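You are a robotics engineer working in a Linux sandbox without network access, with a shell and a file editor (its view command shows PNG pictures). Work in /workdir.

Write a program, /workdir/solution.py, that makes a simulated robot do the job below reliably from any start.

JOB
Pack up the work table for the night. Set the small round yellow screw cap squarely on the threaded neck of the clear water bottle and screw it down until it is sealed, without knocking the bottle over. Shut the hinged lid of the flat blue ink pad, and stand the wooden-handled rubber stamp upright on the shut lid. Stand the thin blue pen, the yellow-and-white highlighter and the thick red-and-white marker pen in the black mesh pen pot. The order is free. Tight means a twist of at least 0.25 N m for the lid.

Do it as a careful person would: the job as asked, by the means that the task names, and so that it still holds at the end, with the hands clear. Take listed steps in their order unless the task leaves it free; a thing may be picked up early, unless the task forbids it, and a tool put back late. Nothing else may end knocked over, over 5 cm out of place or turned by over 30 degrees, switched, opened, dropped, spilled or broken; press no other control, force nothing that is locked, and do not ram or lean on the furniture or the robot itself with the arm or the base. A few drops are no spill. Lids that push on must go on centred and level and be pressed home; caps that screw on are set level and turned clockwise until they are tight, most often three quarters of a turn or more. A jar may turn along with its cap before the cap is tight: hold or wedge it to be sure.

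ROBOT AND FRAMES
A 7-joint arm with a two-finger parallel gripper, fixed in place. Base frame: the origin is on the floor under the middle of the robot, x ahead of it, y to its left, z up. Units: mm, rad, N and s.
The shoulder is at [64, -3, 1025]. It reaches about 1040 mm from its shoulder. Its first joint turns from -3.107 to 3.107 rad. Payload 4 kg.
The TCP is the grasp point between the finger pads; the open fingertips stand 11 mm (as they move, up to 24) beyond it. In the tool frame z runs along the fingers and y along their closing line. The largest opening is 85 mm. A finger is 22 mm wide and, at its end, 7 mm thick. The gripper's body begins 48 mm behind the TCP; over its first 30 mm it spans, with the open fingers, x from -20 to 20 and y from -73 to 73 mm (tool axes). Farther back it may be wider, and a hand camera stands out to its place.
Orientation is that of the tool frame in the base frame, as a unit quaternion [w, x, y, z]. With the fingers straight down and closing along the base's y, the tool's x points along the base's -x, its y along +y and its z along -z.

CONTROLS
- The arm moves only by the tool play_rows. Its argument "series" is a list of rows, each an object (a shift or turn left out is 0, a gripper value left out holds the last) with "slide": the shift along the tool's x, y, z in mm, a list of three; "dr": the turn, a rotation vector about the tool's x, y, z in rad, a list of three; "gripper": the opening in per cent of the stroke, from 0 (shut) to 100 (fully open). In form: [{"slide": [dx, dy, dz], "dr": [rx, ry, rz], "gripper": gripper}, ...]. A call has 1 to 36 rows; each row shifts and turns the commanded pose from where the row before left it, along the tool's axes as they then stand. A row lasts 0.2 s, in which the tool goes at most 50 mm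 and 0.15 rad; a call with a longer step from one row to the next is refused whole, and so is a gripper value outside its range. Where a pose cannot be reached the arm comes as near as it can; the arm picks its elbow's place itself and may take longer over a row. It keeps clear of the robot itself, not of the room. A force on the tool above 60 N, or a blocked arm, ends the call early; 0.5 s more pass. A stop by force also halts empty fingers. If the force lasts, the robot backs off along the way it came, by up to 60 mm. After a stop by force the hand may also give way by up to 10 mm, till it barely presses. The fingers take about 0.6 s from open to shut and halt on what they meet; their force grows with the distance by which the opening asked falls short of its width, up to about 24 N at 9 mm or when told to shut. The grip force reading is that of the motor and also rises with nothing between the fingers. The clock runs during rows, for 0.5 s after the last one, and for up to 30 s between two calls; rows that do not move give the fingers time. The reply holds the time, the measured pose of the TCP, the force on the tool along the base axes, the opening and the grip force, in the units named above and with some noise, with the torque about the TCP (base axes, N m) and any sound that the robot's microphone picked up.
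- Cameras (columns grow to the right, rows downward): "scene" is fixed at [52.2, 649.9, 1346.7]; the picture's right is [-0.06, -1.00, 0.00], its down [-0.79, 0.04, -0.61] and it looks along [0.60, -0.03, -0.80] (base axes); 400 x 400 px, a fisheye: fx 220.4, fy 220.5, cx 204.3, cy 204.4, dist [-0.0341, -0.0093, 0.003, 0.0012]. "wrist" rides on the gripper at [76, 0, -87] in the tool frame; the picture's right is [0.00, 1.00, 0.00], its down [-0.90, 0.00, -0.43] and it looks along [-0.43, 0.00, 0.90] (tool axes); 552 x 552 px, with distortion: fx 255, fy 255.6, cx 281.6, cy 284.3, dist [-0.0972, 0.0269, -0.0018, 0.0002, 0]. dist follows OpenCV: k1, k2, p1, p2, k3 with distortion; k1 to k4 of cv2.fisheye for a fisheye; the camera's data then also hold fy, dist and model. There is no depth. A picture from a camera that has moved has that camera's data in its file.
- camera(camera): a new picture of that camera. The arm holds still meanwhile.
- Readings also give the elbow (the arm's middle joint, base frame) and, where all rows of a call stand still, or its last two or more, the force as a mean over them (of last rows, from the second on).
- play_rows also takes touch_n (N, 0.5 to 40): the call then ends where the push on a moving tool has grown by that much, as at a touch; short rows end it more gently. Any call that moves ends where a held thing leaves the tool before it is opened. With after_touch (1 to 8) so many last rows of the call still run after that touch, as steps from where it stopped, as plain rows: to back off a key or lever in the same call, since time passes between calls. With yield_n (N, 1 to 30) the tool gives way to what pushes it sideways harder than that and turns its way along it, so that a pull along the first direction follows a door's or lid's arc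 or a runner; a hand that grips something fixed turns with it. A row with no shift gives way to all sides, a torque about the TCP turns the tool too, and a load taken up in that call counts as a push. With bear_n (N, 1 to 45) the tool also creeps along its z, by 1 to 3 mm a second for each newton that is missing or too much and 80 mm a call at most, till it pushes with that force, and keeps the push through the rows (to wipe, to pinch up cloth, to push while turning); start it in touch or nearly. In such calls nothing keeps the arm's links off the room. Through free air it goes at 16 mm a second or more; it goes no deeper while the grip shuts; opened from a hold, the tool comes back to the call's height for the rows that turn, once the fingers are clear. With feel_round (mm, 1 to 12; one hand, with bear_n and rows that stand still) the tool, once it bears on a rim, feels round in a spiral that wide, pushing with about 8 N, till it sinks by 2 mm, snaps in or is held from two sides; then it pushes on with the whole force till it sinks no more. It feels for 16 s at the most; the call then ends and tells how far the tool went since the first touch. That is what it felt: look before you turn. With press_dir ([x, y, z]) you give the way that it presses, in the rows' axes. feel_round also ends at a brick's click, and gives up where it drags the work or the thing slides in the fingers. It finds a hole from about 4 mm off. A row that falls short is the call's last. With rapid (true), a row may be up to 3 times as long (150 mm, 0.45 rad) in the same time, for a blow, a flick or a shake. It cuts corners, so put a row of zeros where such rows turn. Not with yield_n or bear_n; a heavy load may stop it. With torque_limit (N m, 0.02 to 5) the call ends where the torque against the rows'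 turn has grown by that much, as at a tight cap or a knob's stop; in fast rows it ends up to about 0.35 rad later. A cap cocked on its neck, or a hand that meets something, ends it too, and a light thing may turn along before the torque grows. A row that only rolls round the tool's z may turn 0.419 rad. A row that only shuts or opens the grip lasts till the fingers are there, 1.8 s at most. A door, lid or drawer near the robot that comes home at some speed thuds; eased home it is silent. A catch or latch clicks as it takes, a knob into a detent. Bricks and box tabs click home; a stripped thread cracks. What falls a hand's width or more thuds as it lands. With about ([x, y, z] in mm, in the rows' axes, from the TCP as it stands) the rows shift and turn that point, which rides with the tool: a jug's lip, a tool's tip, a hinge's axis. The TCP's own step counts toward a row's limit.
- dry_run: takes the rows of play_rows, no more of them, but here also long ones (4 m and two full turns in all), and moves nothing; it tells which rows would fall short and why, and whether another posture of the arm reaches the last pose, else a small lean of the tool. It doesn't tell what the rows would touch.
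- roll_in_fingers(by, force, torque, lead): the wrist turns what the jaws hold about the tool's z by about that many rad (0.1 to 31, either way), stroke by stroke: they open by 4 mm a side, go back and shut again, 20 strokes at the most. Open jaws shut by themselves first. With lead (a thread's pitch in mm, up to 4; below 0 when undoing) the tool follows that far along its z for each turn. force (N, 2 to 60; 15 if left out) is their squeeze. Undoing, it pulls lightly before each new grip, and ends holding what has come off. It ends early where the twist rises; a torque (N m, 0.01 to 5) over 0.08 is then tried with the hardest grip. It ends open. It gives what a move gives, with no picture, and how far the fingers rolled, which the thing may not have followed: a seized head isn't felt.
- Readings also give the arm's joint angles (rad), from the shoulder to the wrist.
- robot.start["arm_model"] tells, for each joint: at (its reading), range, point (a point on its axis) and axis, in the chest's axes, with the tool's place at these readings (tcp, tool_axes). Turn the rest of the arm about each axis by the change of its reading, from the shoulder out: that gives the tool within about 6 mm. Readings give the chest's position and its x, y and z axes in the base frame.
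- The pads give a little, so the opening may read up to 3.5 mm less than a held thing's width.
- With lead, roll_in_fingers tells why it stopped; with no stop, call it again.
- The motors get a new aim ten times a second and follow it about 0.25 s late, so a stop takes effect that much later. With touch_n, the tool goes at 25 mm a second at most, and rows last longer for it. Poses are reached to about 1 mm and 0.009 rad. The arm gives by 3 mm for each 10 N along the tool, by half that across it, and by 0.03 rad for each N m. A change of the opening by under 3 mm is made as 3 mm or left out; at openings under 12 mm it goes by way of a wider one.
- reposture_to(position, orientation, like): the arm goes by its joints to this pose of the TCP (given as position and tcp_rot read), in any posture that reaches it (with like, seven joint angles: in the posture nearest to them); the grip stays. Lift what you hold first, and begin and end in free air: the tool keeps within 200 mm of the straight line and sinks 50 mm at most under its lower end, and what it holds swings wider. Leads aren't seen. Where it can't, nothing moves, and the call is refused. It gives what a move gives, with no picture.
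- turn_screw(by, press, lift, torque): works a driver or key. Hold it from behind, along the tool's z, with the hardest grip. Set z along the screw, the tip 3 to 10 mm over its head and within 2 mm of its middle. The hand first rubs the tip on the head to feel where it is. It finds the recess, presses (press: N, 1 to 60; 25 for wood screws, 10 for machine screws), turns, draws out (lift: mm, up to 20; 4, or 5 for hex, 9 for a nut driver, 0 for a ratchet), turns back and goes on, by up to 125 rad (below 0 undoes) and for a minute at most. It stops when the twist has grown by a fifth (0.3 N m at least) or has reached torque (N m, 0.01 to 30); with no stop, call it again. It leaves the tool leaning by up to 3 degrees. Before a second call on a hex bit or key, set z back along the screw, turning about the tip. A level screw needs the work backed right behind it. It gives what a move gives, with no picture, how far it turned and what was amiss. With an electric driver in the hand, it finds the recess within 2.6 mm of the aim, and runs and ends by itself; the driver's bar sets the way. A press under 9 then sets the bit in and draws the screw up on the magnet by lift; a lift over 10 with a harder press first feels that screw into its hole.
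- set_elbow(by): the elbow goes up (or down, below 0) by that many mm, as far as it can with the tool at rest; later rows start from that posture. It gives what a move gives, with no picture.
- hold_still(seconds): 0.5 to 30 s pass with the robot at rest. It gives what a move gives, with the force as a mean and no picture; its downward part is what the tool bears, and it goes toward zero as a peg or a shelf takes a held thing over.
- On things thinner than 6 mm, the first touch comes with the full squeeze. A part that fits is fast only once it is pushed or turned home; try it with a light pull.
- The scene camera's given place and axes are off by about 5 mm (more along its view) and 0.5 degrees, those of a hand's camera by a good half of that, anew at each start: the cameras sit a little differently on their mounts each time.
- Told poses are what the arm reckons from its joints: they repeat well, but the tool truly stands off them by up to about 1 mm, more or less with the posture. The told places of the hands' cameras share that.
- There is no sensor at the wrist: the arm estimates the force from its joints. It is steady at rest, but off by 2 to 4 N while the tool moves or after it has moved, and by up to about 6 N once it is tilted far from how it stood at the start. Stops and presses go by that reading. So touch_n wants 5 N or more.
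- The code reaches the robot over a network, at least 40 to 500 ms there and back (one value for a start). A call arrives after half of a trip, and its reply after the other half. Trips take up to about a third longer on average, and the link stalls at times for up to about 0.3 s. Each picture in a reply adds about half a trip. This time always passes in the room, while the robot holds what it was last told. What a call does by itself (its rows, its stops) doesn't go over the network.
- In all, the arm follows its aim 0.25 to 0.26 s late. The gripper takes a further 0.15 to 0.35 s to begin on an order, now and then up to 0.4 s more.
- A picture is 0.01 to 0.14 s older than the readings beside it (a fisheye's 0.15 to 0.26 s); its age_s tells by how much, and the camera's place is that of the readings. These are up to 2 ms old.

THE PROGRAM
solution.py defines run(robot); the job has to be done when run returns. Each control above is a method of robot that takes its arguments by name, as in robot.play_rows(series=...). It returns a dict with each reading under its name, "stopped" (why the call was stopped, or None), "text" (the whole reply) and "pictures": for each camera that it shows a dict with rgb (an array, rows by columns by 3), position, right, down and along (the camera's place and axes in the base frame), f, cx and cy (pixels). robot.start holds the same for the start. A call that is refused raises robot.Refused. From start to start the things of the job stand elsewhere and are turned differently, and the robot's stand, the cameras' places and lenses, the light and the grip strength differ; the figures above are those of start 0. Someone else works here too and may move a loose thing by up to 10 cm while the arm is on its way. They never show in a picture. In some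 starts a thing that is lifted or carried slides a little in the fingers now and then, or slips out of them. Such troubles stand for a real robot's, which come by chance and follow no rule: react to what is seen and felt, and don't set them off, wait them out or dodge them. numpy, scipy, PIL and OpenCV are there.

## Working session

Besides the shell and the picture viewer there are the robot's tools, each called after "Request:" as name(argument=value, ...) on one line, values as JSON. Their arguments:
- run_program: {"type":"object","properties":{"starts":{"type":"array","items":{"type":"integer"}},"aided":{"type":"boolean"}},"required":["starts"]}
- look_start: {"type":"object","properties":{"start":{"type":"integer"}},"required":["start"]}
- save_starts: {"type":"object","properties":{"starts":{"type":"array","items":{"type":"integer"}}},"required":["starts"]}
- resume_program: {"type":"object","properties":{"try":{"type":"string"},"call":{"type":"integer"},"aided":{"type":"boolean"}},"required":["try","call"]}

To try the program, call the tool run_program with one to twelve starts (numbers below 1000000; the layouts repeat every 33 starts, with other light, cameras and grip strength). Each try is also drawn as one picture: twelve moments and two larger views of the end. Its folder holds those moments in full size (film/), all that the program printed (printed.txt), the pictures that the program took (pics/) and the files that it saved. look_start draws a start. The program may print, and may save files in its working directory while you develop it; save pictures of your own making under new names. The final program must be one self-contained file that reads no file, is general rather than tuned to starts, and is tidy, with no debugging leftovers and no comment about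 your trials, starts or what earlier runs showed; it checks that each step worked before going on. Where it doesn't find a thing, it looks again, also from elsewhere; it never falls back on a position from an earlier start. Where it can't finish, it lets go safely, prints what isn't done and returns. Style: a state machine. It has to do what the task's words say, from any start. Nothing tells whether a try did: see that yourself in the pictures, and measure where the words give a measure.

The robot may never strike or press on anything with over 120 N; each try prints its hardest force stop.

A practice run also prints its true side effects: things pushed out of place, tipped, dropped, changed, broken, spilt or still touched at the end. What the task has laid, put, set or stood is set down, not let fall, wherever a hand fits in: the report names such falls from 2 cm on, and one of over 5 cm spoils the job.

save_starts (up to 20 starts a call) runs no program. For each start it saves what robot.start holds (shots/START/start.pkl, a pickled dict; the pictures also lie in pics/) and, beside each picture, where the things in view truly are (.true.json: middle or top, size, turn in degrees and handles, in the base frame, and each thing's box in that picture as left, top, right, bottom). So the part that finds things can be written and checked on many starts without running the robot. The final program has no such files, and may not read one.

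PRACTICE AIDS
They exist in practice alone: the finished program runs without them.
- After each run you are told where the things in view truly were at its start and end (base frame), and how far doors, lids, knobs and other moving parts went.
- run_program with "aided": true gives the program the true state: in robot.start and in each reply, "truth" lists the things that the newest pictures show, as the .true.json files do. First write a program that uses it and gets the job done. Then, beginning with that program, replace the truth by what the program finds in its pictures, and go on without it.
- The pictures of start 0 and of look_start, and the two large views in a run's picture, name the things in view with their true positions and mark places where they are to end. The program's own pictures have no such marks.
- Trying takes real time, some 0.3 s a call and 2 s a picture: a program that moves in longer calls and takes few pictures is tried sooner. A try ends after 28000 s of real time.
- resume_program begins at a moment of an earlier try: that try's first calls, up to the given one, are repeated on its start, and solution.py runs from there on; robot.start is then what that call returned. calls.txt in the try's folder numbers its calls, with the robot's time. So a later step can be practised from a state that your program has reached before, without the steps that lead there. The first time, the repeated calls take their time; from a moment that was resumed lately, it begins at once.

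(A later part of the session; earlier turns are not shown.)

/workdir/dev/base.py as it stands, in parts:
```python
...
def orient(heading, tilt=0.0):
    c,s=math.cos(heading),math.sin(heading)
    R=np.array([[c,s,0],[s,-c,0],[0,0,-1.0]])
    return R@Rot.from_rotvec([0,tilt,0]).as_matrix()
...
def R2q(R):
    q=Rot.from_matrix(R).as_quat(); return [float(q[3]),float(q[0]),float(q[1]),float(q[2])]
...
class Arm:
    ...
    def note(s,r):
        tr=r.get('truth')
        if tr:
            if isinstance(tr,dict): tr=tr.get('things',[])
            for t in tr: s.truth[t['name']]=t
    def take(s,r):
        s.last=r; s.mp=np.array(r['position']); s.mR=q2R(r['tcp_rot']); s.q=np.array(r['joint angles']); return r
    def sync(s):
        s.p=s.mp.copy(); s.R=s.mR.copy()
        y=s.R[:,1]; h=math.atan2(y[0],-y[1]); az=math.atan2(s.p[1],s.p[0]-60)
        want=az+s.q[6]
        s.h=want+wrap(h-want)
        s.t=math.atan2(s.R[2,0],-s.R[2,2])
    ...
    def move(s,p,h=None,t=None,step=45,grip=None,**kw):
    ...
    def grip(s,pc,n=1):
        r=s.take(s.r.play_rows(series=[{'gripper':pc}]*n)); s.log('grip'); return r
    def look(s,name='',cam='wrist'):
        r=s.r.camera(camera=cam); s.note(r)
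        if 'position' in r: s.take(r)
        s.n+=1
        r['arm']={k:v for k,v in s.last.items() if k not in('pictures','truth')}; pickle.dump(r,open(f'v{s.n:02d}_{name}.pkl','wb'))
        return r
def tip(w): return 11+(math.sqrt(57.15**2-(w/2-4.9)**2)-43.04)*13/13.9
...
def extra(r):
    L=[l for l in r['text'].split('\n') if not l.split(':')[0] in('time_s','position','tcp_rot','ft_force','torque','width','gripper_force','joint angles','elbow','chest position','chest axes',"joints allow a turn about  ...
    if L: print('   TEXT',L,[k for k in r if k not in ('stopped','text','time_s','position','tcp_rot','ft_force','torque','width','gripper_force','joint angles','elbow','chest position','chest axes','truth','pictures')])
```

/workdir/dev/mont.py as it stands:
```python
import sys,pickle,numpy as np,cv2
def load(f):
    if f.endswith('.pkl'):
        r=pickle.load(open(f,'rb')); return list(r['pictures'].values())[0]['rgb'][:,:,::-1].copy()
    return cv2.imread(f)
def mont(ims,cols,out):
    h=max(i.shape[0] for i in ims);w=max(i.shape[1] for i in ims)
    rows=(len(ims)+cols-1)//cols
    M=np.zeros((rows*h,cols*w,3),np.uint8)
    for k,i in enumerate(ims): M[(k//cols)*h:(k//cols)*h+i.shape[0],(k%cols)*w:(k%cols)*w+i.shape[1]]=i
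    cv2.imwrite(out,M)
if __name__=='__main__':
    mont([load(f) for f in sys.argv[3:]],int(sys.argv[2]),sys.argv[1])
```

```bash
cd /workdir; cat runs/007_start0/printed.txt | cut -c1-170
```

```text
[491.9, 371.0, 1040.4] -0.2 -0.06 59.5  cap [495.0, 372.0, 990.0] tilt 0 bottle -145.0 rel 141.0 hand -126
[491.8, 371.0, 1040.9] 0.7 0.03 59.5  cap [495.0, 372.0, 990.0] tilt 0 bottle -145.0 rel 141.0 hand 132
[491.7, 371.2, 1040.5] 0.4 0.13 20.3  cap [495.0, 372.0, 990.0] tilt 0 bottle -145.0 rel 141.0 hand 132
move t 50.2 cmd [ 494.5  372.  1025. ] err [ 0.   0.2 -0.8] rot [ 0.    -0.003 -0.   ] F [0.7, 0.4, 0.3] T [-0.17, 0.08, -0.04] w 20.3 0.0 q [ 0.35  0.81 -0.93  0.96  0.6
move t 51.0 cmd [ 494.5  372.  1025. ] err [-0.1  0.4 -0.5] rot [ 0.001 -0.001 -0.   ] F [0.7, 0.5, 0.0] T [-0.18, 0.08, -0.03] w 20.3 0.1 q [ 0.35  0.81 -0.93  0.96  0.6
[ 494.4  372.4 1024.5]
move STOP t 52.9 cmd [ 495.5  371.1 1020.5] err [0. 0. 0.] rot [0. 0. 0.] F [0.6, -0.4, 1.2] T [-0.07, 0.08, 0.13] w 20.3 0.1 q [ 0.34  0.82 -0.93  0.96  0.62  1.6   1.24
45 [494.9, 371.7, 1020.0] 44.3 -0.07 17.9  cap [496.0, 374.0, 990.0] tilt 0 bottle -145.0 rel 141.0 hand 132
45 0.6 [493.0, 375.5, 1018.8] 46.2 0.23 27.5  cap [496.0, 378.0, 990.0] tilt 1 bottle -161.0 rel 135.0 hand 109
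      hold 45.9 0.05       hold 42.2 0.04
45 0.6 [493.8, 378.1, 1019.7] 46.5 0.04 19.2  cap [499.0, 380.0, 990.0] tilt 1 bottle 177.0 rel 135.0 hand 86
      hold 46.2 -0.04       hold 46.3 -0.07
45 0.2 [496.2, 378.5, 1020.9] 3.5 0.06 16.0 stopped in row 2: cap [499.0, 384.0, 990.0] tilt 0 bottle 175.0 rel 134.0 hand 86
      hold 3.6 0.12       hold 3.5 0.11
45 [496.5, 380.3, 1020.4] 44.9 -0.06 13.1  cap [503.0, 386.0, 990.0] tilt 1 bottle 174.0 rel 135.0 hand 85
45 0.25 [496.5, 380.7, 985.4] 6.6 0.12 85.6  cap [499.0, 385.0, 991.0] tilt 2 bottle 154.0 rel 135.0 hand 63
      hold 7.3 0.09       hold 7.4 0.1
45 [500.7, 386.0, 974.7] 43.3 0.01 88.0  cap [503.0, 390.0, 990.0] tilt 0 bottle 154.0 rel 135.0 hand 63
45 0.3 [501.6, 386.2, 979.2] 9.6 -0.11 88.0 stopped in row 3: cap [503.0, 391.0, 990.0] tilt 0 bottle 153.0 rel 129.0 hand 56
      hold 9.5 -0.03       hold 9.6 -0.04
45 [504.3, 390.0, 974.7] 43.5 -0.09 88.0  cap [506.0, 393.0, 990.0] tilt 1 bottle 153.0 rel 129.0 hand 56
45 0.35 [504.8, 395.8, 979.7] 9.4 -0.11 88.0 stopped in row 8: cap [507.0, 399.0, 990.0] tilt 1 bottle 131.0 rel 129.0 hand 34
      hold 9.9 -0.03       hold 9.9 -0.05
45 [508.2, 401.3, 975.5] 44.0 0.01 88.0  cap [511.0, 402.0, 991.0] tilt 2 bottle 131.0 rel 129.0 hand 34
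45 0.4 [510.0, 403.9, 975.5] 44.7 0.18 88.0  cap [513.0, 403.0, 991.0] tilt 3 bottle 109.0 rel 129.0 hand 12
      hold 44.8 0.14       hold 45.0 0.13
45 0.45 [512.1, 403.6, 975.6] 45.4 0.3 88.0  cap [515.0, 401.0, 991.0] tilt 4 bottle 86.0 rel 129.0 hand -11
      hold 45.3 0.24       hold 45.4 0.17
45 0.5 [512.8, 403.3, 975.8] 45.6 0.18 88.0  cap [515.0, 399.0, 991.0] tilt 4 bottle 64.0 rel 128.0 hand -34
      hold 45.7 0.12       hold 45.6 0.06
[505.3, 395.7, 984.1] 7.4 -0.17 88.0  cap [511.0, 395.0, 991.0] tilt 5 bottle 63.0 rel 129.0 hand -35
```

```bash
cd /workdir; cat > dev/e1.py <<'E'
def st(a,robot):
    r=robot.dry_run(series=[{}]); a.note(r); T=a.truth
    return f"cap {T['lid']['centre']} b {T['water bottle']['centre'][:2]} {T['water bottle']['yaw']} rel {(T['lid']['yaw']-T['water bottle']['yaw'])%360} hand {round(math.degrees(a.h))}"
def cen(robot):
    im=robot.camera(camera='wrist')['pictures']['wrist']['rgb'].astype(float)[300:365,235:330]
    y=np.clip((im[...,1]-im[...,2])/(im[...,0]+10)*5-2.2,0,1)
    y=y[25:]
    v,u=np.mgrid[:y.shape[0],:y.shape[1]]
    return np.array([(y*u).sum()/y.sum()+235,(y*v).sum()/y.sum()+325])
def run(robot):
    a=Arm(robot); T=a.truth
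    a.look('x')
    def rows(series,say=True,**kw):
        r=a.take(robot.play_rows(series=series,**kw)); a.sync()
        if say: print(*kw.values(),r['position'],r['ft_force'],r['torque'][2],r['width'],(r['stopped'] or '')[:17],st(a,robot))
        return r
    rows([{'slide':[0,0,-8]}],False)
    rows([{'dr':[0,0,-0.3]}]*12,False)
    c=np.array(T['lid']['centre']); a.move([c[0]-0.7,c[1],1009.5]); a.sync()
    u0=None
    for f in (14,14,18,18,22,22,22,25,25,25):
        if u0 is None:
            rows([{'gripper':0}]*3,False); u0=cen(robot)[0]; rows([{'gripper':50}]*3,False); print('u0',u0)
        for k in range(2):
            u=cen(robot); dy=(u[0]-u0)*0.5
            if abs(dy)<0.25: break
            rows([{'slide':[0,dy,a.mp[2]-1009.5]}]+[{}]*2,False)
        print('dy',round(dy,2),u.round(1),a.mp)
        rows([{'gripper':0}]*3,False)
        rows([{}]*5,bear_n=f)
        r=rows([{'dr':[0,0,0.06]}]*5,bear_n=f)
        r1=robot.hold_still(seconds=0.5)
        r2=rows([{'gripper':50,'slide':[0,0,-0.3*f]}]+[{}]*2,False)
        print('    hold',r1['torque'][2],'open',r2['position'],r2['torque'][2],st(a,robot))
        rows([{'slide':[0,0,a.mp[2]-1009.5]}]+[{}],False)
    rows([{'slide':[0,0,-40]}])
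E
cat dev/base.py dev/e1.py > solution.py
```

```text
(no output)
```

Request:
resume_program(try="runs/005_start0", call=35, aided=true)

```text
start 0: the program crashed; ended at 130 s after 99 calls; force stops 0; side effects: none; picture: runs/008_start0/film.png
truly, at the start (base frame, mm): water bottle middle [493.0, 371.0, 886.0], turned -116.0 degrees; ink pad lid middle [422.0, 533.0, 822.0], turned to 110.0 degrees (shut 0.0, open 180.0); rubber stamp middle [625.0, 166.0, 817.0], turned 84.0 degrees; ink pad middle [466.0, 503.0, 786.0], turned 56.0 degrees; pen middle [316.0, -127.0, 785.0], turned -84.0 degrees; pen pot middle [725.0, 264.0, 829.0], turned -51.0 degrees; highlighter middle [490.0, -47.0, 788.0], turned 0.0 degrees; marker pen middle [391.0, -101.0, 789.0], turned 0.0 degrees; lid middle [460.0, 250.0, 786.0], turned -90.0 degrees
truly, at the end (base frame, mm): water bottle middle [507.0, 383.0, 886.0], turned 107.0 degrees; ink pad lid middle [422.0, 533.0, 822.0], turned to 110.0 degrees (shut 0.0, open 180.0); rubber stamp middle [625.0, 166.0, 817.0], turned 84.0 degrees; ink pad middle [466.0, 503.0, 786.0], turned 56.0 degrees; pen middle [316.0, -127.0, 785.0], turned -84.0 degrees; pen pot middle [725.0, 264.0, 829.0], turned -51.0 degrees; highlighter middle [490.0, -47.0, 788.0], turned 0.0 degrees; marker pen middle [391.0, -101.0, 789.0], turned 0.0 degrees; lid middle [507.0, 383.0, 990.0], turned -118.0 degrees; poetry book cover middle [680.0, 466.0, 811.0], turned to -0.0 degrees (shut 0.0, open 180.0); book middle [680.0, 462.0, 795.0], turned -90.0 degrees; left table drawer middle [498.0, 545.0, 657.0], slid to 0.0 (shut 0.0, open 330.0); book label middle [832.0, 450.0, 780.0], turned -90.0 degrees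; highlighter cap middle [491.0, 0.0, 788.0], turned 0.0 degrees
truly, parts that move: ink pad lid turns from 0 (shut) to 180 (open) degrees: 110 at the start, 110 to 110 on the way, 110 at the end; poetry book cover turns from 0 (shut) to 180 (open) degrees: -0 at the start, -0 to -0 on the way, -0 at the end; left table drawer slides from 0 (shut) to 330 (open) mm: 0 at the start, 0 to 0 on the way, 0 at the end
.6, 1010.1] [0.8, -2.1, 17.4] -0.06 31.2  cap [502.0, 383.0, 990.0] b [502.0, 382.0] 167.0 rel 140.0 hand 29
18 [492.8, 382.4, 1009.8] [-0.6, 1.5, 17.7] 0.02 31.2  cap [502.0, 384.0, 990.0] b [502.0, 385.0] 151.0 rel 140.0 hand 12
    hold -0.04 open [492.8, 379.0, 1002.2] -0.02 cap [501.0, 385.0, 990.0] b [501.0, 385.0] 151.0 rel 140.0 hand 11
dy -1.19 [281.8 329.2] [ 492.   383.8 1009.2]
22 [492.2, 384.7, 1009.0] [-0.5, -3.0, 21.4] 0.07 31.2  cap [502.0, 387.0, 990.0] b [502.0, 386.0] 151.0 rel 140.0 hand 11
22 [492.8, 387.9, 1008.6] [2.7, 1.9, 22.0] 0.22 31.2  cap [503.0, 387.0, 990.0] b [503.0, 387.0] 136.0 rel 139.0 hand -5
    hold 0.18 open [491.6, 384.3, 999.4] -0.02 cap [503.0, 387.0, 990.0] b [503.0, 387.0] 136.0 rel 139.0 hand -6
dy 0.89 [285.9 328.2] [ 491.8  387.3 1009.1]
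22 [492.0, 388.7, 1009.2] [-1.3, -1.8, 20.9] 0.15 31.2  cap [503.0, 387.0, 990.0] b [503.0, 387.0] 136.0 rel 138.0 hand -6
22 [494.8, 389.7, 1008.2] [2.1, 1.0, 20.8] 0.09 31.2  cap [505.0, 385.0, 990.0] b [505.0, 385.0] 121.0 rel 137.0 hand -23
    hold 0.08 open [491.6, 387.5, 999.1] 0.08 cap [506.0, 385.0, 990.0] b [506.0, 385.0] 121.0 rel 137.0 hand -23
dy -0.11 [283.9 326.9] [ 492.9  390.3 1009.2]
22 [492.8, 390.5, 1009.2] [-1.0, -1.2, 20.7] -0.18 30.7  cap [505.0, 385.0, 990.0] b [505.0, 385.0] 121.0 rel 137.0 hand -23
22 [495.7, 391.3, 1008.5] [2.5, -0.7, 19.9] 0.15 30.7  cap [506.0, 383.0, 990.0] b [507.0, 383.0] 107.0 rel 135.0 hand -40
    hold 0.17 open [492.9, 390.3, 999.7] 0.01 cap [507.0, 383.0, 990.0] b [507.0, 383.0] 107.0 rel 135.0 hand -40
solution.py:77: RuntimeWarning: invalid value encountered in scalar divide
  return np.array([(y*u).sum()/y.sum()+235,(y*v).sum()/y.sum()+325])
Traceback (most recent call last):
  File "solution.py", line 95, in run
    rows([{'slide':[0,dy,a.mp[2]-1009.5]}]+[{}]*2,False)
    ~~~~^^^^^^^^^^^^^^^^^^^^^^^^^^^^^^^^^^^^^^^^^^^^^^^^
  File "solution.py", line 82, in rows
    r=a.take(robot.play_rows(series=series,**kw)); a.sync()
             ~~~~~~~~~~~~~~~^^^^^^^^^^^^^^^^^^^^
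Refused: NaN is not a number from -1500 to 1500
```

```bash
cd /workdir; cat runs/008_start0/printed.txt | cut -c1-170 | head -28
```

```text
move t 47.3 cmd [ 494.3  372.  1009.5] err [-0.7 -0.2 -0.2] rot [-0.003  0.001 -0.003] F [0.3, 0.9, -0.7] T [-0.33, 0.15, 0.12] w 59.5 0.0 q [ 0.3   0.86 -1.05  1.    0.7
u0 284.1595624813847
dy -0.36 [283.4 334.9] [ 492.8  372.3 1010. ]
14 [493.3, 372.8, 1009.9] [0.6, -1.6, 14.9] -0.07 31.2  cap [494.0, 373.0, 990.0] b [494.0, 373.0] -145.0 rel 141.0 hand 80
14 [491.3, 374.5, 1009.6] [-0.8, 0.9, 13.8] -0.02 31.2  cap [492.0, 375.0, 990.0] b [492.0, 375.0] -160.0 rel 140.0 hand 63
    hold -0.02 open [493.0, 372.1, 1004.1] 0.18 cap [491.0, 375.0, 990.0] b [491.0, 375.0] -160.0 rel 140.0 hand 63
dy 2.73 [289.6 329.7] [ 498.4  369.4 1009.7]
14 [497.9, 370.7, 1009.7] [-1.3, 0.8, 15.4] -0.03 31.7  cap [499.0, 372.0, 991.0] b [495.0, 373.0] -160.0 rel 140.0 hand 63
14 [499.1, 370.8, 1009.6] [0.6, 1.9, 13.6] 0.14 31.2  cap [500.0, 372.0, 991.0] b [498.0, 375.0] -176.0 rel 140.0 hand 46
    hold 0.12 open [498.3, 369.0, 1003.9] 0.03 cap [498.0, 376.0, 991.0] b [497.0, 377.0] -176.0 rel 140.0 hand 46
dy -1.23 [281.7 328.4] [ 497.3  371.1 1010.1]
18 [496.9, 372.6, 1010.3] [-1.0, 1.8, 16.9] 0.14 31.2  cap [500.0, 376.0, 991.0] b [498.0, 377.0] -176.0 rel 140.0 hand 46
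18 [498.0, 373.1, 1009.7] [0.1, 2.3, 18.6] 0.04 31.2  cap [502.0, 375.0, 991.0] b [502.0, 378.0] 167.0 rel 140.0 hand 29
    hold -0.06 open [496.9, 370.9, 1003.0] 0.01 cap [502.0, 380.0, 990.0] b [502.0, 380.0] 167.0 rel 140.0 hand 29
dy -3.11 [277.9 328. ] [ 493.1  378.4 1010.4]
18 [493.5, 378.6, 1010.1] [0.8, -2.1, 17.4] -0.06 31.2  cap [502.0, 383.0, 990.0] b [502.0, 382.0] 167.0 rel 140.0 hand 29
18 [492.8, 382.4, 1009.8] [-0.6, 1.5, 17.7] 0.02 31.2  cap [502.0, 384.0, 990.0] b [502.0, 385.0] 151.0 rel 140.0 hand 12
    hold -0.04 open [492.8, 379.0, 1002.2] -0.02 cap [501.0, 385.0, 990.0] b [501.0, 385.0] 151.0 rel 140.0 hand 11
dy -1.19 [281.8 329.2] [ 492.   383.8 1009.2]
22 [492.2, 384.7, 1009.0] [-0.5, -3.0, 21.4] 0.07 31.2  cap [502.0, 387.0, 990.0] b [502.0, 386.0] 151.0 rel 140.0 hand 11
22 [492.8, 387.9, 1008.6] [2.7, 1.9, 22.0] 0.22 31.2  cap [503.0, 387.0, 990.0] b [503.0, 387.0] 136.0 rel 139.0 hand -5
    hold 0.18 open [491.6, 384.3, 999.4] -0.02 cap [503.0, 387.0, 990.0] b [503.0, 387.0] 136.0 rel 139.0 hand -6
dy 0.89 [285.9 328.2] [ 491.8  387.3 1009.1]
22 [492.0, 388.7, 1009.2] [-1.3, -1.8, 20.9] 0.15 31.2  cap [503.0, 387.0, 990.0] b [503.0, 387.0] 136.0 rel 138.0 hand -6
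22 [494.8, 389.7, 1008.2] [2.1, 1.0, 20.8] 0.09 31.2  cap [505.0, 385.0, 990.0] b [505.0, 385.0] 121.0 rel 137.0 hand -23
    hold 0.08 open [491.6, 387.5, 999.1] 0.08 cap [506.0, 385.0, 990.0] b [506.0, 385.0] 121.0 rel 137.0 hand -23
dy -0.11 [283.9 326.9] [ 492.9  390.3 1009.2]
22 [492.8, 390.5, 1009.2] [-1.0, -1.2, 20.7] -0.18 30.7  cap [505.0, 385.0, 990.0] b [505.0, 385.0] 121.0 rel 137.0 hand -23
```

```bash
cd /workdir; cat > dev/e1.py <<'E'
def st(a,robot):
    r=robot.dry_run(series=[{}]); a.note(r); T=a.truth
    return f"cap {T['lid']['centre']} b {T['water bottle']['centre'][:2]} {T['water bottle']['yaw']} rel {(T['lid']['yaw']-T['water bottle']['yaw'])%360} hand {round(math.degrees(a.h))}"
def run(robot):
    a=Arm(robot); T=a.truth
    a.look('x')
    def rows(series,say=True,**kw):
        r=a.take(robot.play_rows(series=series,**kw)); a.sync()
        if say: print(*kw.values(),r['position'],r['ft_force'],r['torque'][2],r['width'],(r['stopped'] or '')[:17],st(a,robot))
        return r
    rows([{'slide':[0,0,-8]}],False)
    for f in (16,22,26):
        a.sync()
        rows([{'dr':[0,0,-0.3]}]*int((2.5-a.q[6])/0.3),False)
        st(a,robot)
        c=np.array(T['lid']['centre'])
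        for k in range(2): a.sync(); a.move([c[0]-0.7,c[1],1010],t=0)
        rows([{'gripper':0}]*3)
        rows([{}]*6,bear_n=f)
        for k in range(7):
            r=rows([{'dr':[0,0,0.05]}]*12,bear_n=f)
        rows([{'slide':[0,0,-0.3*f]}]+[{}]*2)
        rows([{'gripper':55}]*2)
    rows([{'slide':[0,0,-40]}])
E
cat dev/base.py dev/e1.py > solution.py
```

```text
(no output)
```

Request:
resume_program(try="runs/005_start0", call=35, aided=true)

```text
start 0: the program ran to its end; ended at 151 s after 82 calls; force stops 0; side effects: none; picture: runs/009_start0/film.png
truly, at the start (base frame, mm): water bottle middle [493.0, 371.0, 886.0], turned -116.0 degrees; ink pad lid middle [422.0, 533.0, 822.0], turned to 110.0 degrees (shut 0.0, open 180.0); rubber stamp middle [625.0, 166.0, 817.0], turned 84.0 degrees; ink pad middle [466.0, 503.0, 786.0], turned 56.0 degrees; pen middle [316.0, -127.0, 785.0], turned -84.0 degrees; pen pot middle [725.0, 264.0, 829.0], turned -51.0 degrees; highlighter middle [490.0, -47.0, 788.0], turned 0.0 degrees; marker pen middle [391.0, -101.0, 789.0], turned 0.0 degrees; lid middle [460.0, 250.0, 786.0], turned -90.0 degrees
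truly, at the end (base frame, mm): water bottle middle [499.0, 374.0, 886.0], turned -40.0 degrees; ink pad lid middle [422.0, 533.0, 822.0], turned to 110.0 degrees (shut 0.0, open 180.0); rubber stamp middle [625.0, 166.0, 817.0], turned 84.0 degrees; ink pad middle [466.0, 503.0, 786.0], turned 56.0 degrees; pen middle [316.0, -127.0, 785.0], turned -84.0 degrees; pen pot middle [725.0, 264.0, 829.0], turned -51.0 degrees; highlighter middle [490.0, -47.0, 788.0], turned 0.0 degrees; marker pen middle [391.0, -101.0, 789.0], turned 0.0 degrees; lid middle [499.0, 374.0, 990.0], turned 90.0 degrees; poetry book cover middle [680.0, 466.0, 811.0], turned to -0.0 degrees (shut 0.0, open 180.0); book middle [680.0, 462.0, 795.0], turned -90.0 degrees; left table drawer middle [498.0, 545.0, 657.0], slid to 0.0 (shut 0.0, open 330.0); book label middle [832.0, 450.0, 780.0], turned -90.0 degrees; highlighter cap middle [491.0, 0.0, 788.0], turned 0.0 degrees; sponge middle [875.0, 285.0, 796.0]
truly, parts that move: ink pad lid turns from 0 (shut) to 180 (open) degrees: 110 at the start, 110 to 110 on the way, 110 at the end; poetry book cover turns from 0 (shut) to 180 (open) degrees: -0 at the start, -0 to -0 on the way, -0 at the end; left table drawer slides from 0 (shut) to 330 (open) mm: 0 at the start, 0 to 0 on the way, 0 at the end
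.3] 0.18 30.7  cap [497.0, 374.0, 990.0] b [497.0, 374.0] -129.0 rel 130.0 hand 30
22 [496.6, 372.9, 996.8] [1.4, -1.3, 21.8] 0.24 30.7  cap [498.0, 373.0, 990.0] b [498.0, 373.0] -159.0 rel 130.0 hand -5
22 [496.8, 372.6, 995.2] [0.3, -1.0, 21.1] 0.16 31.2  cap [498.0, 372.0, 990.0] b [498.0, 372.0] 169.0 rel 130.0 hand -39
22 [497.3, 372.9, 993.2] [0.1, -0.8, 20.9] 0.24 31.2  cap [497.0, 372.0, 990.0] b [497.0, 372.0] 138.0 rel 130.0 hand -73
[497.1, 372.8, 993.2] [0.8, 0.3, 11.7] -0.03 31.2  cap [497.0, 372.0, 990.0] b [497.0, 372.0] 137.0 rel 130.0 hand -73
[497.1, 372.8, 993.2] [-1.1, 0.2, 0.0] -0.02 47.2  cap [497.0, 372.0, 990.0] b [497.0, 372.0] 137.0 rel 131.0 hand -73
move t 119.9 cmd [ 496.3  372.  1010. ] err [ 0.1  0.2 -0.3] rot [0.002 0.002 0.004] F [0.7, 0.6, 1.4] T [-0.11, 0.12, -0.22] w 47.2 0.1 q [ 0.27  0.94 -1.25  0.99  0.88  1.68  2.02] 
move t 120.7 cmd [ 496.3  372.  1010. ] err [-0.2  0.9 -0.4] rot [-0.008  0.002 -0.002] F [0.4, 1.2, 1.8] T [-0.28, 0.03, -0.1] w 47.2 0.0 q [ 0.28  0.94 -1.24  0.98  0.88  1.69  2.03] 
[496.3, 371.9, 1009.4] [-0.1, 0.6, 1.4] -0.12 31.2  cap [497.0, 371.0, 990.0] b [497.0, 371.0] 137.0 rel 130.0 hand 184
26 [496.0, 371.7, 1009.3] [-0.4, -1.3, 25.2] -0.04 31.2  cap [497.0, 371.0, 990.0] b [497.0, 371.0] 137.0 rel 130.0 hand 184
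26 [496.3, 373.4, 1005.0] [0.2, 1.2, 23.5] 0.32 31.7  cap [498.0, 373.0, 990.0] b [498.0, 373.0] 109.0 rel 130.0 hand 150
26 [496.7, 373.1, 998.6] [1.2, 0.5, 23.6] 0.41 31.2  cap [498.0, 372.0, 990.0] b [498.0, 372.0] 90.0 rel 130.0 hand 116
26 [496.7, 374.1, 995.4] [-0.8, -1.3, 23.3] 0.33 31.2  cap [497.0, 372.0, 990.0] b [497.0, 372.0] 60.0 rel 130.0 hand 82
26 [497.3, 373.3, 988.1] [0.5, -0.5, 23.7] 0.29 31.2  cap [497.0, 372.0, 990.0] b [497.0, 372.0] 37.0 rel 130.0 hand 47
26 [498.0, 374.2, 983.1] [0.4, 1.3, 24.6] 0.05 30.7  cap [497.0, 374.0, 990.0] b [497.0, 374.0] 14.0 rel 130.0 hand 13
26 [497.8, 373.2, 980.6] [-0.5, -1.1, 24.3] 0.26 30.7  cap [497.0, 373.0, 990.0] b [497.0, 373.0] -9.0 rel 130.0 hand -21
26 [498.5, 373.4, 978.3] [-0.8, 0.9, 24.0] 0.27 32.0  cap [499.0, 374.0, 990.0] b [499.0, 374.0] -38.0 rel 130.0 hand -56
[498.6, 373.5, 978.3] [1.5, 3.7, 14.2] 0.12 32.0  cap [499.0, 374.0, 990.0] b [499.0, 374.0] -39.0 rel 131.0 hand -56
[498.6, 373.2, 977.8] [0.4, 2.1, 1.3] 0.03 46.4  cap [499.0, 374.0, 990.0] b [499.0, 374.0] -40.0 rel 130.0 hand -56
[496.1, 371.9, 1008.1] [0.1, 0.6, 0.3] 0.1 46.4  cap [499.0, 374.0, 990.0] b [499.0, 374.0] -40.0 rel 130.0 hand -56
```

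```bash
cd /workdir; grep -v ^move runs/009_start0/printed.txt | cut -c1-170 | head -24
```

```text
[494.7, 372.1, 1010.4] [0.6, 2.3, 2.9] 0.07 31.2  cap [495.0, 372.0, 990.0] b [495.0, 372.0] -145.0 rel 141.0 hand 149
16 [494.4, 372.2, 1010.3] [1.7, 1.0, 16.3] 0.06 31.2  cap [495.0, 372.0, 990.0] b [495.0, 372.0] -145.0 rel 141.0 hand 149
16 [494.4, 372.5, 1009.9] [0.4, -1.6, 16.0] 0.17 30.7  cap [495.0, 372.0, 990.0] b [495.0, 372.0] -171.0 rel 133.0 hand 115
16 [494.2, 372.3, 1009.4] [-0.1, -1.4, 15.4] 0.21 31.2  cap [495.0, 372.0, 990.0] b [495.0, 372.0] 157.0 rel 131.0 hand 81
16 [495.2, 373.1, 1009.1] [0.9, 1.1, 14.9] 0.15 31.2  cap [495.0, 373.0, 990.0] b [495.0, 373.0] 123.0 rel 131.0 hand 46
16 [494.7, 373.2, 1008.7] [-0.4, 0.6, 16.4] 0.13 31.2  cap [495.0, 373.0, 990.0] b [495.0, 373.0] 90.0 rel 131.0 hand 12
16 [494.8, 372.7, 1008.4] [-1.4, 0.6, 15.5] 0.11 31.2  cap [495.0, 372.0, 990.0] b [495.0, 372.0] 56.0 rel 131.0 hand -22
16 [495.3, 372.1, 1008.0] [0.7, 1.1, 13.7] 0.15 31.2  cap [496.0, 372.0, 990.0] b [496.0, 372.0] 22.0 rel 130.0 hand -57
16 [495.4, 372.6, 1007.5] [0.5, 0.0, 17.4] 0.11 31.2  cap [496.0, 373.0, 990.0] b [496.0, 373.0] -11.0 rel 130.0 hand -91
[495.6, 372.5, 1007.5] [1.4, 1.8, 11.1] 0.01 31.2  cap [496.0, 372.0, 990.0] b [496.0, 372.0] -12.0 rel 131.0 hand -91
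[495.6, 372.6, 1007.5] [0.5, 0.5, 0.8] -0.07 46.4  cap [496.0, 372.0, 990.0] b [496.0, 372.0] -12.0 rel 131.0 hand -91
[495.8, 371.4, 1009.8] [0.4, 1.4, 0.3] -0.01 31.2  cap [496.0, 371.0, 990.0] b [496.0, 372.0] -12.0 rel 131.0 hand 166
22 [495.7, 372.5, 1009.4] [-0.2, 0.3, 22.5] 0.13 31.2  cap [496.0, 372.0, 990.0] b [496.0, 372.0] -12.0 rel 131.0 hand 167
22 [495.7, 372.4, 1006.7] [0.8, 0.0, 21.7] 0.16 31.2  cap [496.0, 372.0, 990.0] b [496.0, 372.0] -42.0 rel 130.0 hand 132
22 [495.5, 373.0, 1004.5] [0.4, 0.8, 21.5] 0.09 31.7  cap [496.0, 373.0, 990.0] b [496.0, 373.0] -72.0 rel 130.0 hand 99
22 [496.0, 373.1, 1001.8] [2.3, 3.0, 20.1] 0.24 31.7  cap [497.0, 373.0, 990.0] b [497.0, 373.0] -102.0 rel 130.0 hand 64
22 [496.4, 373.4, 999.5] [-0.2, 1.9, 20.3] 0.18 30.7  cap [497.0, 374.0, 990.0] b [497.0, 374.0] -129.0 rel 130.0 hand 30
22 [496.6, 372.9, 996.8] [1.4, -1.3, 21.8] 0.24 30.7  cap [498.0, 373.0, 990.0] b [498.0, 373.0] -159.0 rel 130.0 hand -5
22 [496.8, 372.6, 995.2] [0.3, -1.0, 21.1] 0.16 31.2  cap [498.0, 372.0, 990.0] b [498.0, 372.0] 169.0 rel 130.0 hand -39
22 [497.3, 372.9, 993.2] [0.1, -0.8, 20.9] 0.24 31.2  cap [497.0, 372.0, 990.0] b [497.0, 372.0] 138.0 rel 130.0 hand -73
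[497.1, 372.8, 993.2] [0.8, 0.3, 11.7] -0.03 31.2  cap [497.0, 372.0, 990.0] b [497.0, 372.0] 137.0 rel 130.0 hand -73
[497.1, 372.8, 993.2] [-1.1, 0.2, 0.0] -0.02 47.2  cap [497.0, 372.0, 990.0] b [497.0, 372.0] 137.0 rel 131.0 hand -73
[496.3, 371.9, 1009.4] [-0.1, 0.6, 1.4] -0.12 31.2  cap [497.0, 371.0, 990.0] b [497.0, 371.0] 137.0 rel 130.0 hand 184
26 [496.0, 371.7, 1009.3] [-0.4, -1.3, 25.2] -0.04 31.2  cap [497.0, 371.0, 990.0] b [497.0, 371.0] 137.0 rel 130.0 hand 184
```

```bash
cd /workdir; cat > dev/e1.py <<'E'
def st(a,robot):
    r=robot.dry_run(series=[{}]); a.note(r); T=a.truth
    return f"cap {T['lid']['centre']} b {T['water bottle']['centre'][:2]} {T['water bottle']['yaw']} rel {(T['lid']['yaw']-T['water bottle']['yaw'])%360} hand {round(math.degrees(a.h))}"
def run(robot):
    a=Arm(robot); T=a.truth
    a.look('x')
    def rows(series,say=True,**kw):
        r=a.take(robot.play_rows(series=series,**kw)); a.sync()
        if say: print(*kw.values(),r['position'],r['ft_force'],r['torque'][2],r['width'],(r['stopped'] or '')[:17],st(a,robot))
        return r
    rows([{'slide':[0,0,-40]}],False)
    for g,z in ((100,935),(0,1010)):
        a.sync()
        rows([{'dr':[0,0,-0.3],'gripper':g}]*int((2.0-a.q[6])/0.3),False)
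        st(a,robot)
        c=np.array(T['lid']['centre'])
        for k in range(2): a.sync(); a.move([c[0]-0.7,c[1],1030],t=0)
        a.move([c[0]-0.7,c[1],z],step=4,touch_n=6); a.look('p')
        rows([{}]*6,bear_n=20)
        rows([{}]*6,bear_n=42); a.look('p')
        for k in range(6):
            r=rows([{'dr':[0,0,0.05]}]*8,bear_n=42)
        a.look('p')
        rows([{'slide':[0,0,-10]}]*2+[{}]*2)
        rows([{'slide':[0,0,-40]}]*2)
E
cat dev/base.py dev/e1.py > solution.py
```

```text
(no output)
```

Request:
resume_program(try="runs/005_start0", call=35, aided=true)

```text
start 0: the program ran to its end; ended at 104 s after 58 calls; force stops 0; side effects: water was pushed out of place; water is still touched; water/cap is still touched; picture: runs/010_start0/film.png
truly, at the start (base frame, mm): water bottle middle [493.0, 371.0, 886.0], turned -116.0 degrees; ink pad lid middle [422.0, 533.0, 822.0], turned to 110.0 degrees (shut 0.0, open 180.0); rubber stamp middle [625.0, 166.0, 817.0], turned 84.0 degrees; ink pad middle [466.0, 503.0, 786.0], turned 56.0 degrees; pen middle [316.0, -127.0, 785.0], turned -84.0 degrees; pen pot middle [725.0, 264.0, 829.0], turned -51.0 degrees; highlighter middle [490.0, -47.0, 788.0], turned 0.0 degrees; marker pen middle [391.0, -101.0, 789.0], turned 0.0 degrees; lid middle [460.0, 250.0, 786.0], turned -90.0 degrees
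truly, at the end (base frame, mm): water bottle middle [500.0, 375.0, 946.0], turned 117.0 degrees; ink pad lid middle [422.0, 533.0, 822.0], turned to 110.0 degrees (shut 0.0, open 180.0); rubber stamp middle [625.0, 166.0, 817.0], turned 84.0 degrees; ink pad middle [466.0, 503.0, 786.0], turned 56.0 degrees; pen middle [316.0, -127.0, 785.0], turned -84.0 degrees; pen pot middle [725.0, 264.0, 829.0], turned -51.0 degrees; highlighter middle [490.0, -47.0, 788.0], turned 0.0 degrees; marker pen middle [391.0, -101.0, 789.0], turned 0.0 degrees; lid middle [497.0, 374.0, 1049.0], turned -121.0 degrees; poetry book cover middle [680.0, 466.0, 811.0], turned to -0.0 degrees (shut 0.0, open 180.0); book middle [680.0, 462.0, 795.0], turned -90.0 degrees; left table drawer middle [498.0, 545.0, 657.0], slid to 0.0 (shut 0.0, open 330.0); highlighter cap middle [491.0, 0.0, 788.0], turned 0.0 degrees
truly, parts that move: ink pad lid turns from 0 (shut) to 180 (open) degrees: 110 at the start, 110 to 110 on the way, 110 at the end; poetry book cover turns from 0 (shut) to 180 (open) degrees: -0 at the start, -0 to -0 on the way, -0 at the end; left table drawer slides from 0 (shut) to 330 (open) mm: 0 at the start, 0 to 0 on the way, 0 at the end
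1, 377.1, 947.4] [0.5, 2.3, 41.4] 0.23 85.1  cap [497.0, 376.0, 990.0] b [497.0, 376.0] 141.0 rel 125.0 hand 41
42 [497.5, 376.7, 947.3] [-0.1, 1.5, 42.5] 0.28 85.1  cap [497.0, 376.0, 990.0] b [497.0, 376.0] 121.0 rel 122.0 hand 18
42 [498.8, 376.5, 947.2] [-0.1, 0.2, 41.5] 0.25 85.1  cap [498.0, 375.0, 990.0] b [498.0, 375.0] 99.0 rel 122.0 hand -5
[495.9, 373.8, 947.9] [2.9, 3.0, 17.3] 0.09 85.1  cap [496.0, 373.0, 990.0] b [497.0, 374.0] 99.0 rel 122.0 hand -5
[494.3, 371.5, 1016.4] [0.0, 1.0, 0.2] -0.02 85.1  cap [498.0, 375.0, 990.0] b [498.0, 375.0] 99.0 rel 122.0 hand -5
move t 80.0 cmd [ 491.3  373.  1030. ] err [-1.4 -0.2 -0.9] rot [-0.006 -0.    -0.002] F [-0.8, -0.2, -5.4] T [-0.04, 0.02, -0.1] w 31.7 24.1 q [ 0.33  0.83 -1.02  0.95  0.68  1.65  1.51] 
move t 80.8 cmd [ 491.3  373.  1030. ] err [0.4 1.2 0.7] rot [-0.004  0.001  0.   ] F [-0.3, 0.7, -4.6] T [0.0, -0.14, -0.12] w 31.7 23.6 q [ 0.34  0.83 -1.01  0.94  0.68  1.66  1.51] 
move STOP t 82.5 cmd [ 492.1  373.5 1016.6] err [0. 0. 0.] rot [0. 0. 0.] F [0.6, 0.0, -1.2] T [-0.05, 0.1, -0.03] w 31.7 23.5 q [ 0.33  0.84 -1.01  0.98  0.69  1.62  1.5 ] stopped in row 5: the force on the tool changed by as much as was asked; the commanded pose now lies on the row's line, as far along as the tool got
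20 [491.9, 373.3, 1016.4] [0.3, -2.1, 14.9] -0.01 31.7  cap [489.0, 375.0, 990.0] b [489.0, 374.0] -134.0 rel 123.0 hand 149
42 [492.4, 373.5, 1015.3] [-0.3, -3.7, 36.5] 0.02 31.7  cap [489.0, 376.0, 990.0] b [489.0, 374.0] -134.0 rel 123.0 hand 149
42 [489.9, 377.4, 1015.0] [-4.8, -1.1, 38.4] 0.16 31.7  cap [488.0, 381.0, 990.0] b [486.0, 381.0] -155.0 rel 122.0 hand 127
42 [491.8, 379.9, 1014.3] [-0.5, 4.0, 36.4] 0.24 31.7  cap [491.0, 384.0, 990.0] b [491.0, 385.0] -178.0 rel 122.0 hand 104
42 [494.1, 377.3, 1006.2] [3.1, 3.6, 29.9] 0.08 31.2  cap [496.0, 383.0, 990.0] b [496.0, 383.0] 165.0 rel 122.0 hand 81
42 [492.1, 377.1, 980.9] [-0.7, 1.1, 22.6] 0.07 30.7  cap [496.0, 382.0, 990.0] b [496.0, 382.0] 152.0 rel 122.0 hand 58
42 [492.7, 380.1, 974.6] [-1.5, 4.3, 33.1] 0.26 34.4  cap [498.0, 384.0, 990.0] b [498.0, 384.0] 142.0 rel 122.0 hand 36
42 [496.4, 378.7, 967.8] [4.3, 2.8, 33.4] 0.19 38.4  cap [503.0, 381.0, 990.0] b [503.0, 381.0] 119.0 rel 122.0 hand 13
[493.0, 375.8, 968.7] [3.2, 3.4, 8.9] 0.02 38.4  cap [498.0, 377.0, 991.0] b [501.0, 378.0] 117.0 rel 123.0 hand 12
[491.4, 373.2, 1039.9] [0.6, 0.0, -4.0] -0.02 30.4  cap [497.0, 374.0, 1049.0] b [500.0, 375.0] 117.0 rel 122.0 hand 12
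```

```bash
cd /workdir; cat runs/010_start0/printed.txt | cut -c1-130 | head -14;  python3 dev/mont.py /tmp/m.png 3 runs/010_start0/v0[346]*.pkl
```

```text
move t 48.5 cmd [ 494.3  372.  1030. ] err [-0.2  1.1 -0.8] rot [ 0.001  0.002 -0.004] F [-0.9, 1.0, 1.7] T [-0.1, 0.0, 0.15] w 85
move t 49.4 cmd [ 494.3  372.  1030. ] err [-0.1 -0.3  0.6] rot [ 0.002 -0.001 -0.   ] F [-0.7, 1.3, 1.7] T [-0.06, -0.05, 0.1] w 
move STOP t 54.6 cmd [495.  371.8 948.1] err [0. 0. 0.] rot [0. 0. 0.] F [-0.4, -0.2, 1.8] T [-0.03, -0.04, 0.03] w 85.1 0.0 q [ 0
20 [495.3, 372.1, 947.7] [-0.5, -0.6, 20.3] 0.03 85.1  cap [495.0, 372.0, 990.0] b [495.0, 372.0] -145.0 rel 141.0 hand 132
42 [496.0, 372.7, 947.6] [-4.4, -4.6, 41.2] 0.15 85.1  cap [495.0, 372.0, 990.0] b [495.0, 372.0] -145.0 rel 141.0 hand 132
42 [494.9, 376.4, 947.4] [-1.7, -0.1, 40.9] 0.45 85.1  cap [494.0, 376.0, 990.0] b [494.0, 376.0] -158.0 rel 132.0 hand 109
42 [496.4, 376.1, 947.3] [2.0, 0.9, 41.6] 0.42 85.1  cap [496.0, 375.0, 990.0] b [496.0, 375.0] -174.0 rel 125.0 hand 87
42 [496.0, 376.3, 947.3] [-2.8, -2.4, 43.4] 0.2 85.1  cap [496.0, 375.0, 990.0] b [496.0, 375.0] 163.0 rel 126.0 hand 64
42 [497.1, 377.1, 947.4] [0.5, 2.3, 41.4] 0.23 85.1  cap [497.0, 376.0, 990.0] b [497.0, 376.0] 141.0 rel 125.0 hand 41
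42 [497.5, 376.7, 947.3] [-0.1, 1.5, 42.5] 0.28 85.1  cap [497.0, 376.0, 990.0] b [497.0, 376.0] 121.0 rel 122.0 hand 18
42 [498.8, 376.5, 947.2] [-0.1, 0.2, 41.5] 0.25 85.1  cap [498.0, 375.0, 990.0] b [498.0, 375.0] 99.0 rel 122.0 hand -5
[495.9, 373.8, 947.9] [2.9, 3.0, 17.3] 0.09 85.1  cap [496.0, 373.0, 990.0] b [497.0, 374.0] 99.0 rel 122.0 hand -5
[494.3, 371.5, 1016.4] [0.0, 1.0, 0.2] -0.02 85.1  cap [498.0, 375.0, 990.0] b [498.0, 375.0] 99.0 rel 122.0 hand -5
move t 80.0 cmd [ 491.3  373.  1030. ] err [-1.4 -0.2 -0.9] rot [-0.006 -0.    -0.002] F [-0.8, -0.2, -5.4] T [-0.04, 0.02, -0.1] 
```

View /tmp/m.png

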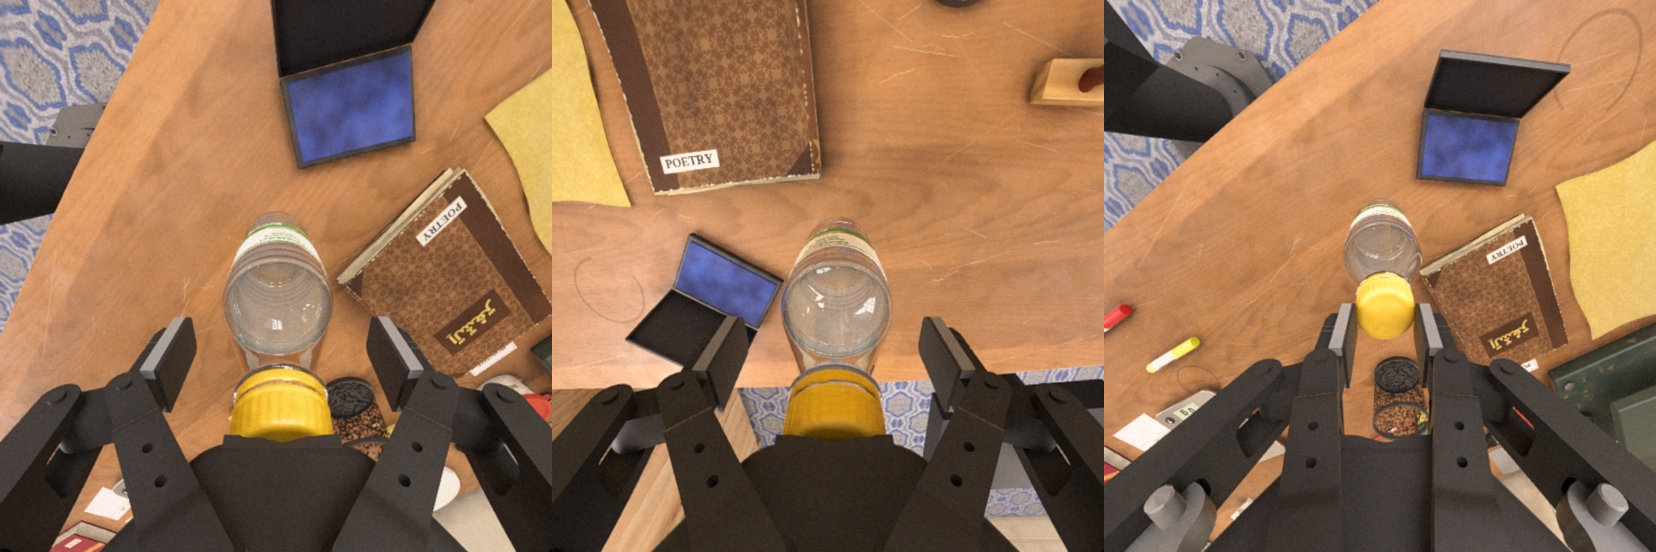

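```bash
cd /workdir
cat > dev/kin.py <<'E'
def turn_matrices(axis, angles):
    k = np.cross(np.eye(3), axis)
    a = np.asarray(angles)[..., None, None]
    return np.eye(3) + np.sin(a) * k + (1 - np.cos(a)) * (k @ k)
class Kin:
    def __init__(s,start):
        m=start['arm_model']; C=np.array(start['chest axes']).T; o=np.array(start['chest position'])
        s.axis=np.array(m['axis'])@C.T; s.axis/=np.linalg.norm(s.axis,axis=1)[:,None]
        s.point=np.array(m['point'])@C.T+o; s.at=np.array(m['at']); s.tcp=C@m['tcp']+o; s.R0=C@np.array(m['tool_axes']).T
        s.lim=np.array(m['range'])
    def fk(s,q):
        q=np.atleast_2d(q); R=np.tile(np.eye(3),(len(q),1,1)); t=np.zeros((len(q),3)); P=[];A=[]
        for i in range(7):
            P.append(R@s.point[i]+t); A.append(R@s.axis[i])
            R=R@turn_matrices(s.axis[i],q[:,i]-s.at[i]); t=P[-1]-R@s.point[i]
        return R@s.tcp+t,R@s.R0,np.stack(P,1),np.stack(A,1)
    def ik(s,p,R,q):
        q=np.array(q,float)[None]
        for i in range(50):
            tp,tR,P,A=s.fk(q)
            e=np.r_[(p-tp[0])/300,Rot.from_matrix(R@tR[0].T).as_rotvec()]
            J=np.r_[np.cross(A[0],tp[0]-P[0]).T/300,A[0].T]; J[:,2]=0
            d=J.T@np.linalg.solve(J@J.T+1e-3*np.eye(6),e); q=q+d*min(1,0.4/abs(d).max())
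        return q[0],np.abs(e).max()
E
cat > dev/e1.py <<'E'
def run(robot):
    a=Arm(robot); K=Kin(robot.start)
    tp,tR,P,A=K.fk(np.zeros(7)); print(tp.round(1),tR.round(3),P.round(1),A.round(3))
    def rp(p,h,t,seed):
        q,e=K.ik(np.array(p,float),orient(h,t),seed); t0=a.last['time_s']; q0=a.q
        try: r=a.take(robot.reposture_to(position=p,orientation=R2q(orient(h,t)),like=[float(v) for v in q]))
        except robot.Refused as x: print('REF',x,q.round(2)); return
        a.sync(); a.h=h; print('dt %.1f dq %.2f'%(r['time_s']-t0,abs(q-q0).max()),'e %.4f'%e,'like',q.round(2),'got',a.q.round(2),(a.mp-p).round(1),Rot.from_matrix(a.mR@orient(h,t).T).as_rotvec().round(3),'fk',(K.fk(a.q)[0][0]-a.mp).round(1)); extra(r)
    rp([450,100,1150],0.2,0.2,[0.2,0.3,0,1.2,0,1.4,0])
    rp([450,-300,1100],-0.6,1.1,[-0.6,0.0,0,2,0,-0.3,0])
    rp([450,-300,1100],2.0,0,[-0.6,0.3,0,1.2,0,1.4,2.5])
    for h,t in ((0,0),(1.57,-0.52),(1.57,-0.79),(1.57,-1.05),(-1.57,1.05),(-1.57,1.3)):
        rp([400,-450,950],h,t,[-0.7,0.6,0,1.5,0,1.,h+0.7])
        a.grip(30)
        a.move([400,-450,900]); a.move([400,-450,780],step=5,touch_n=6); print('TOUCH tilt',t,a.mp, 'tip model',tip(25.5)*math.cos(t)+11*abs(math.sin(t))+780)
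        a.move([400,-450,950])
E
cat dev/base.py dev/kin.py dev/e1.py > solution.py
```

```text
(no output)
```

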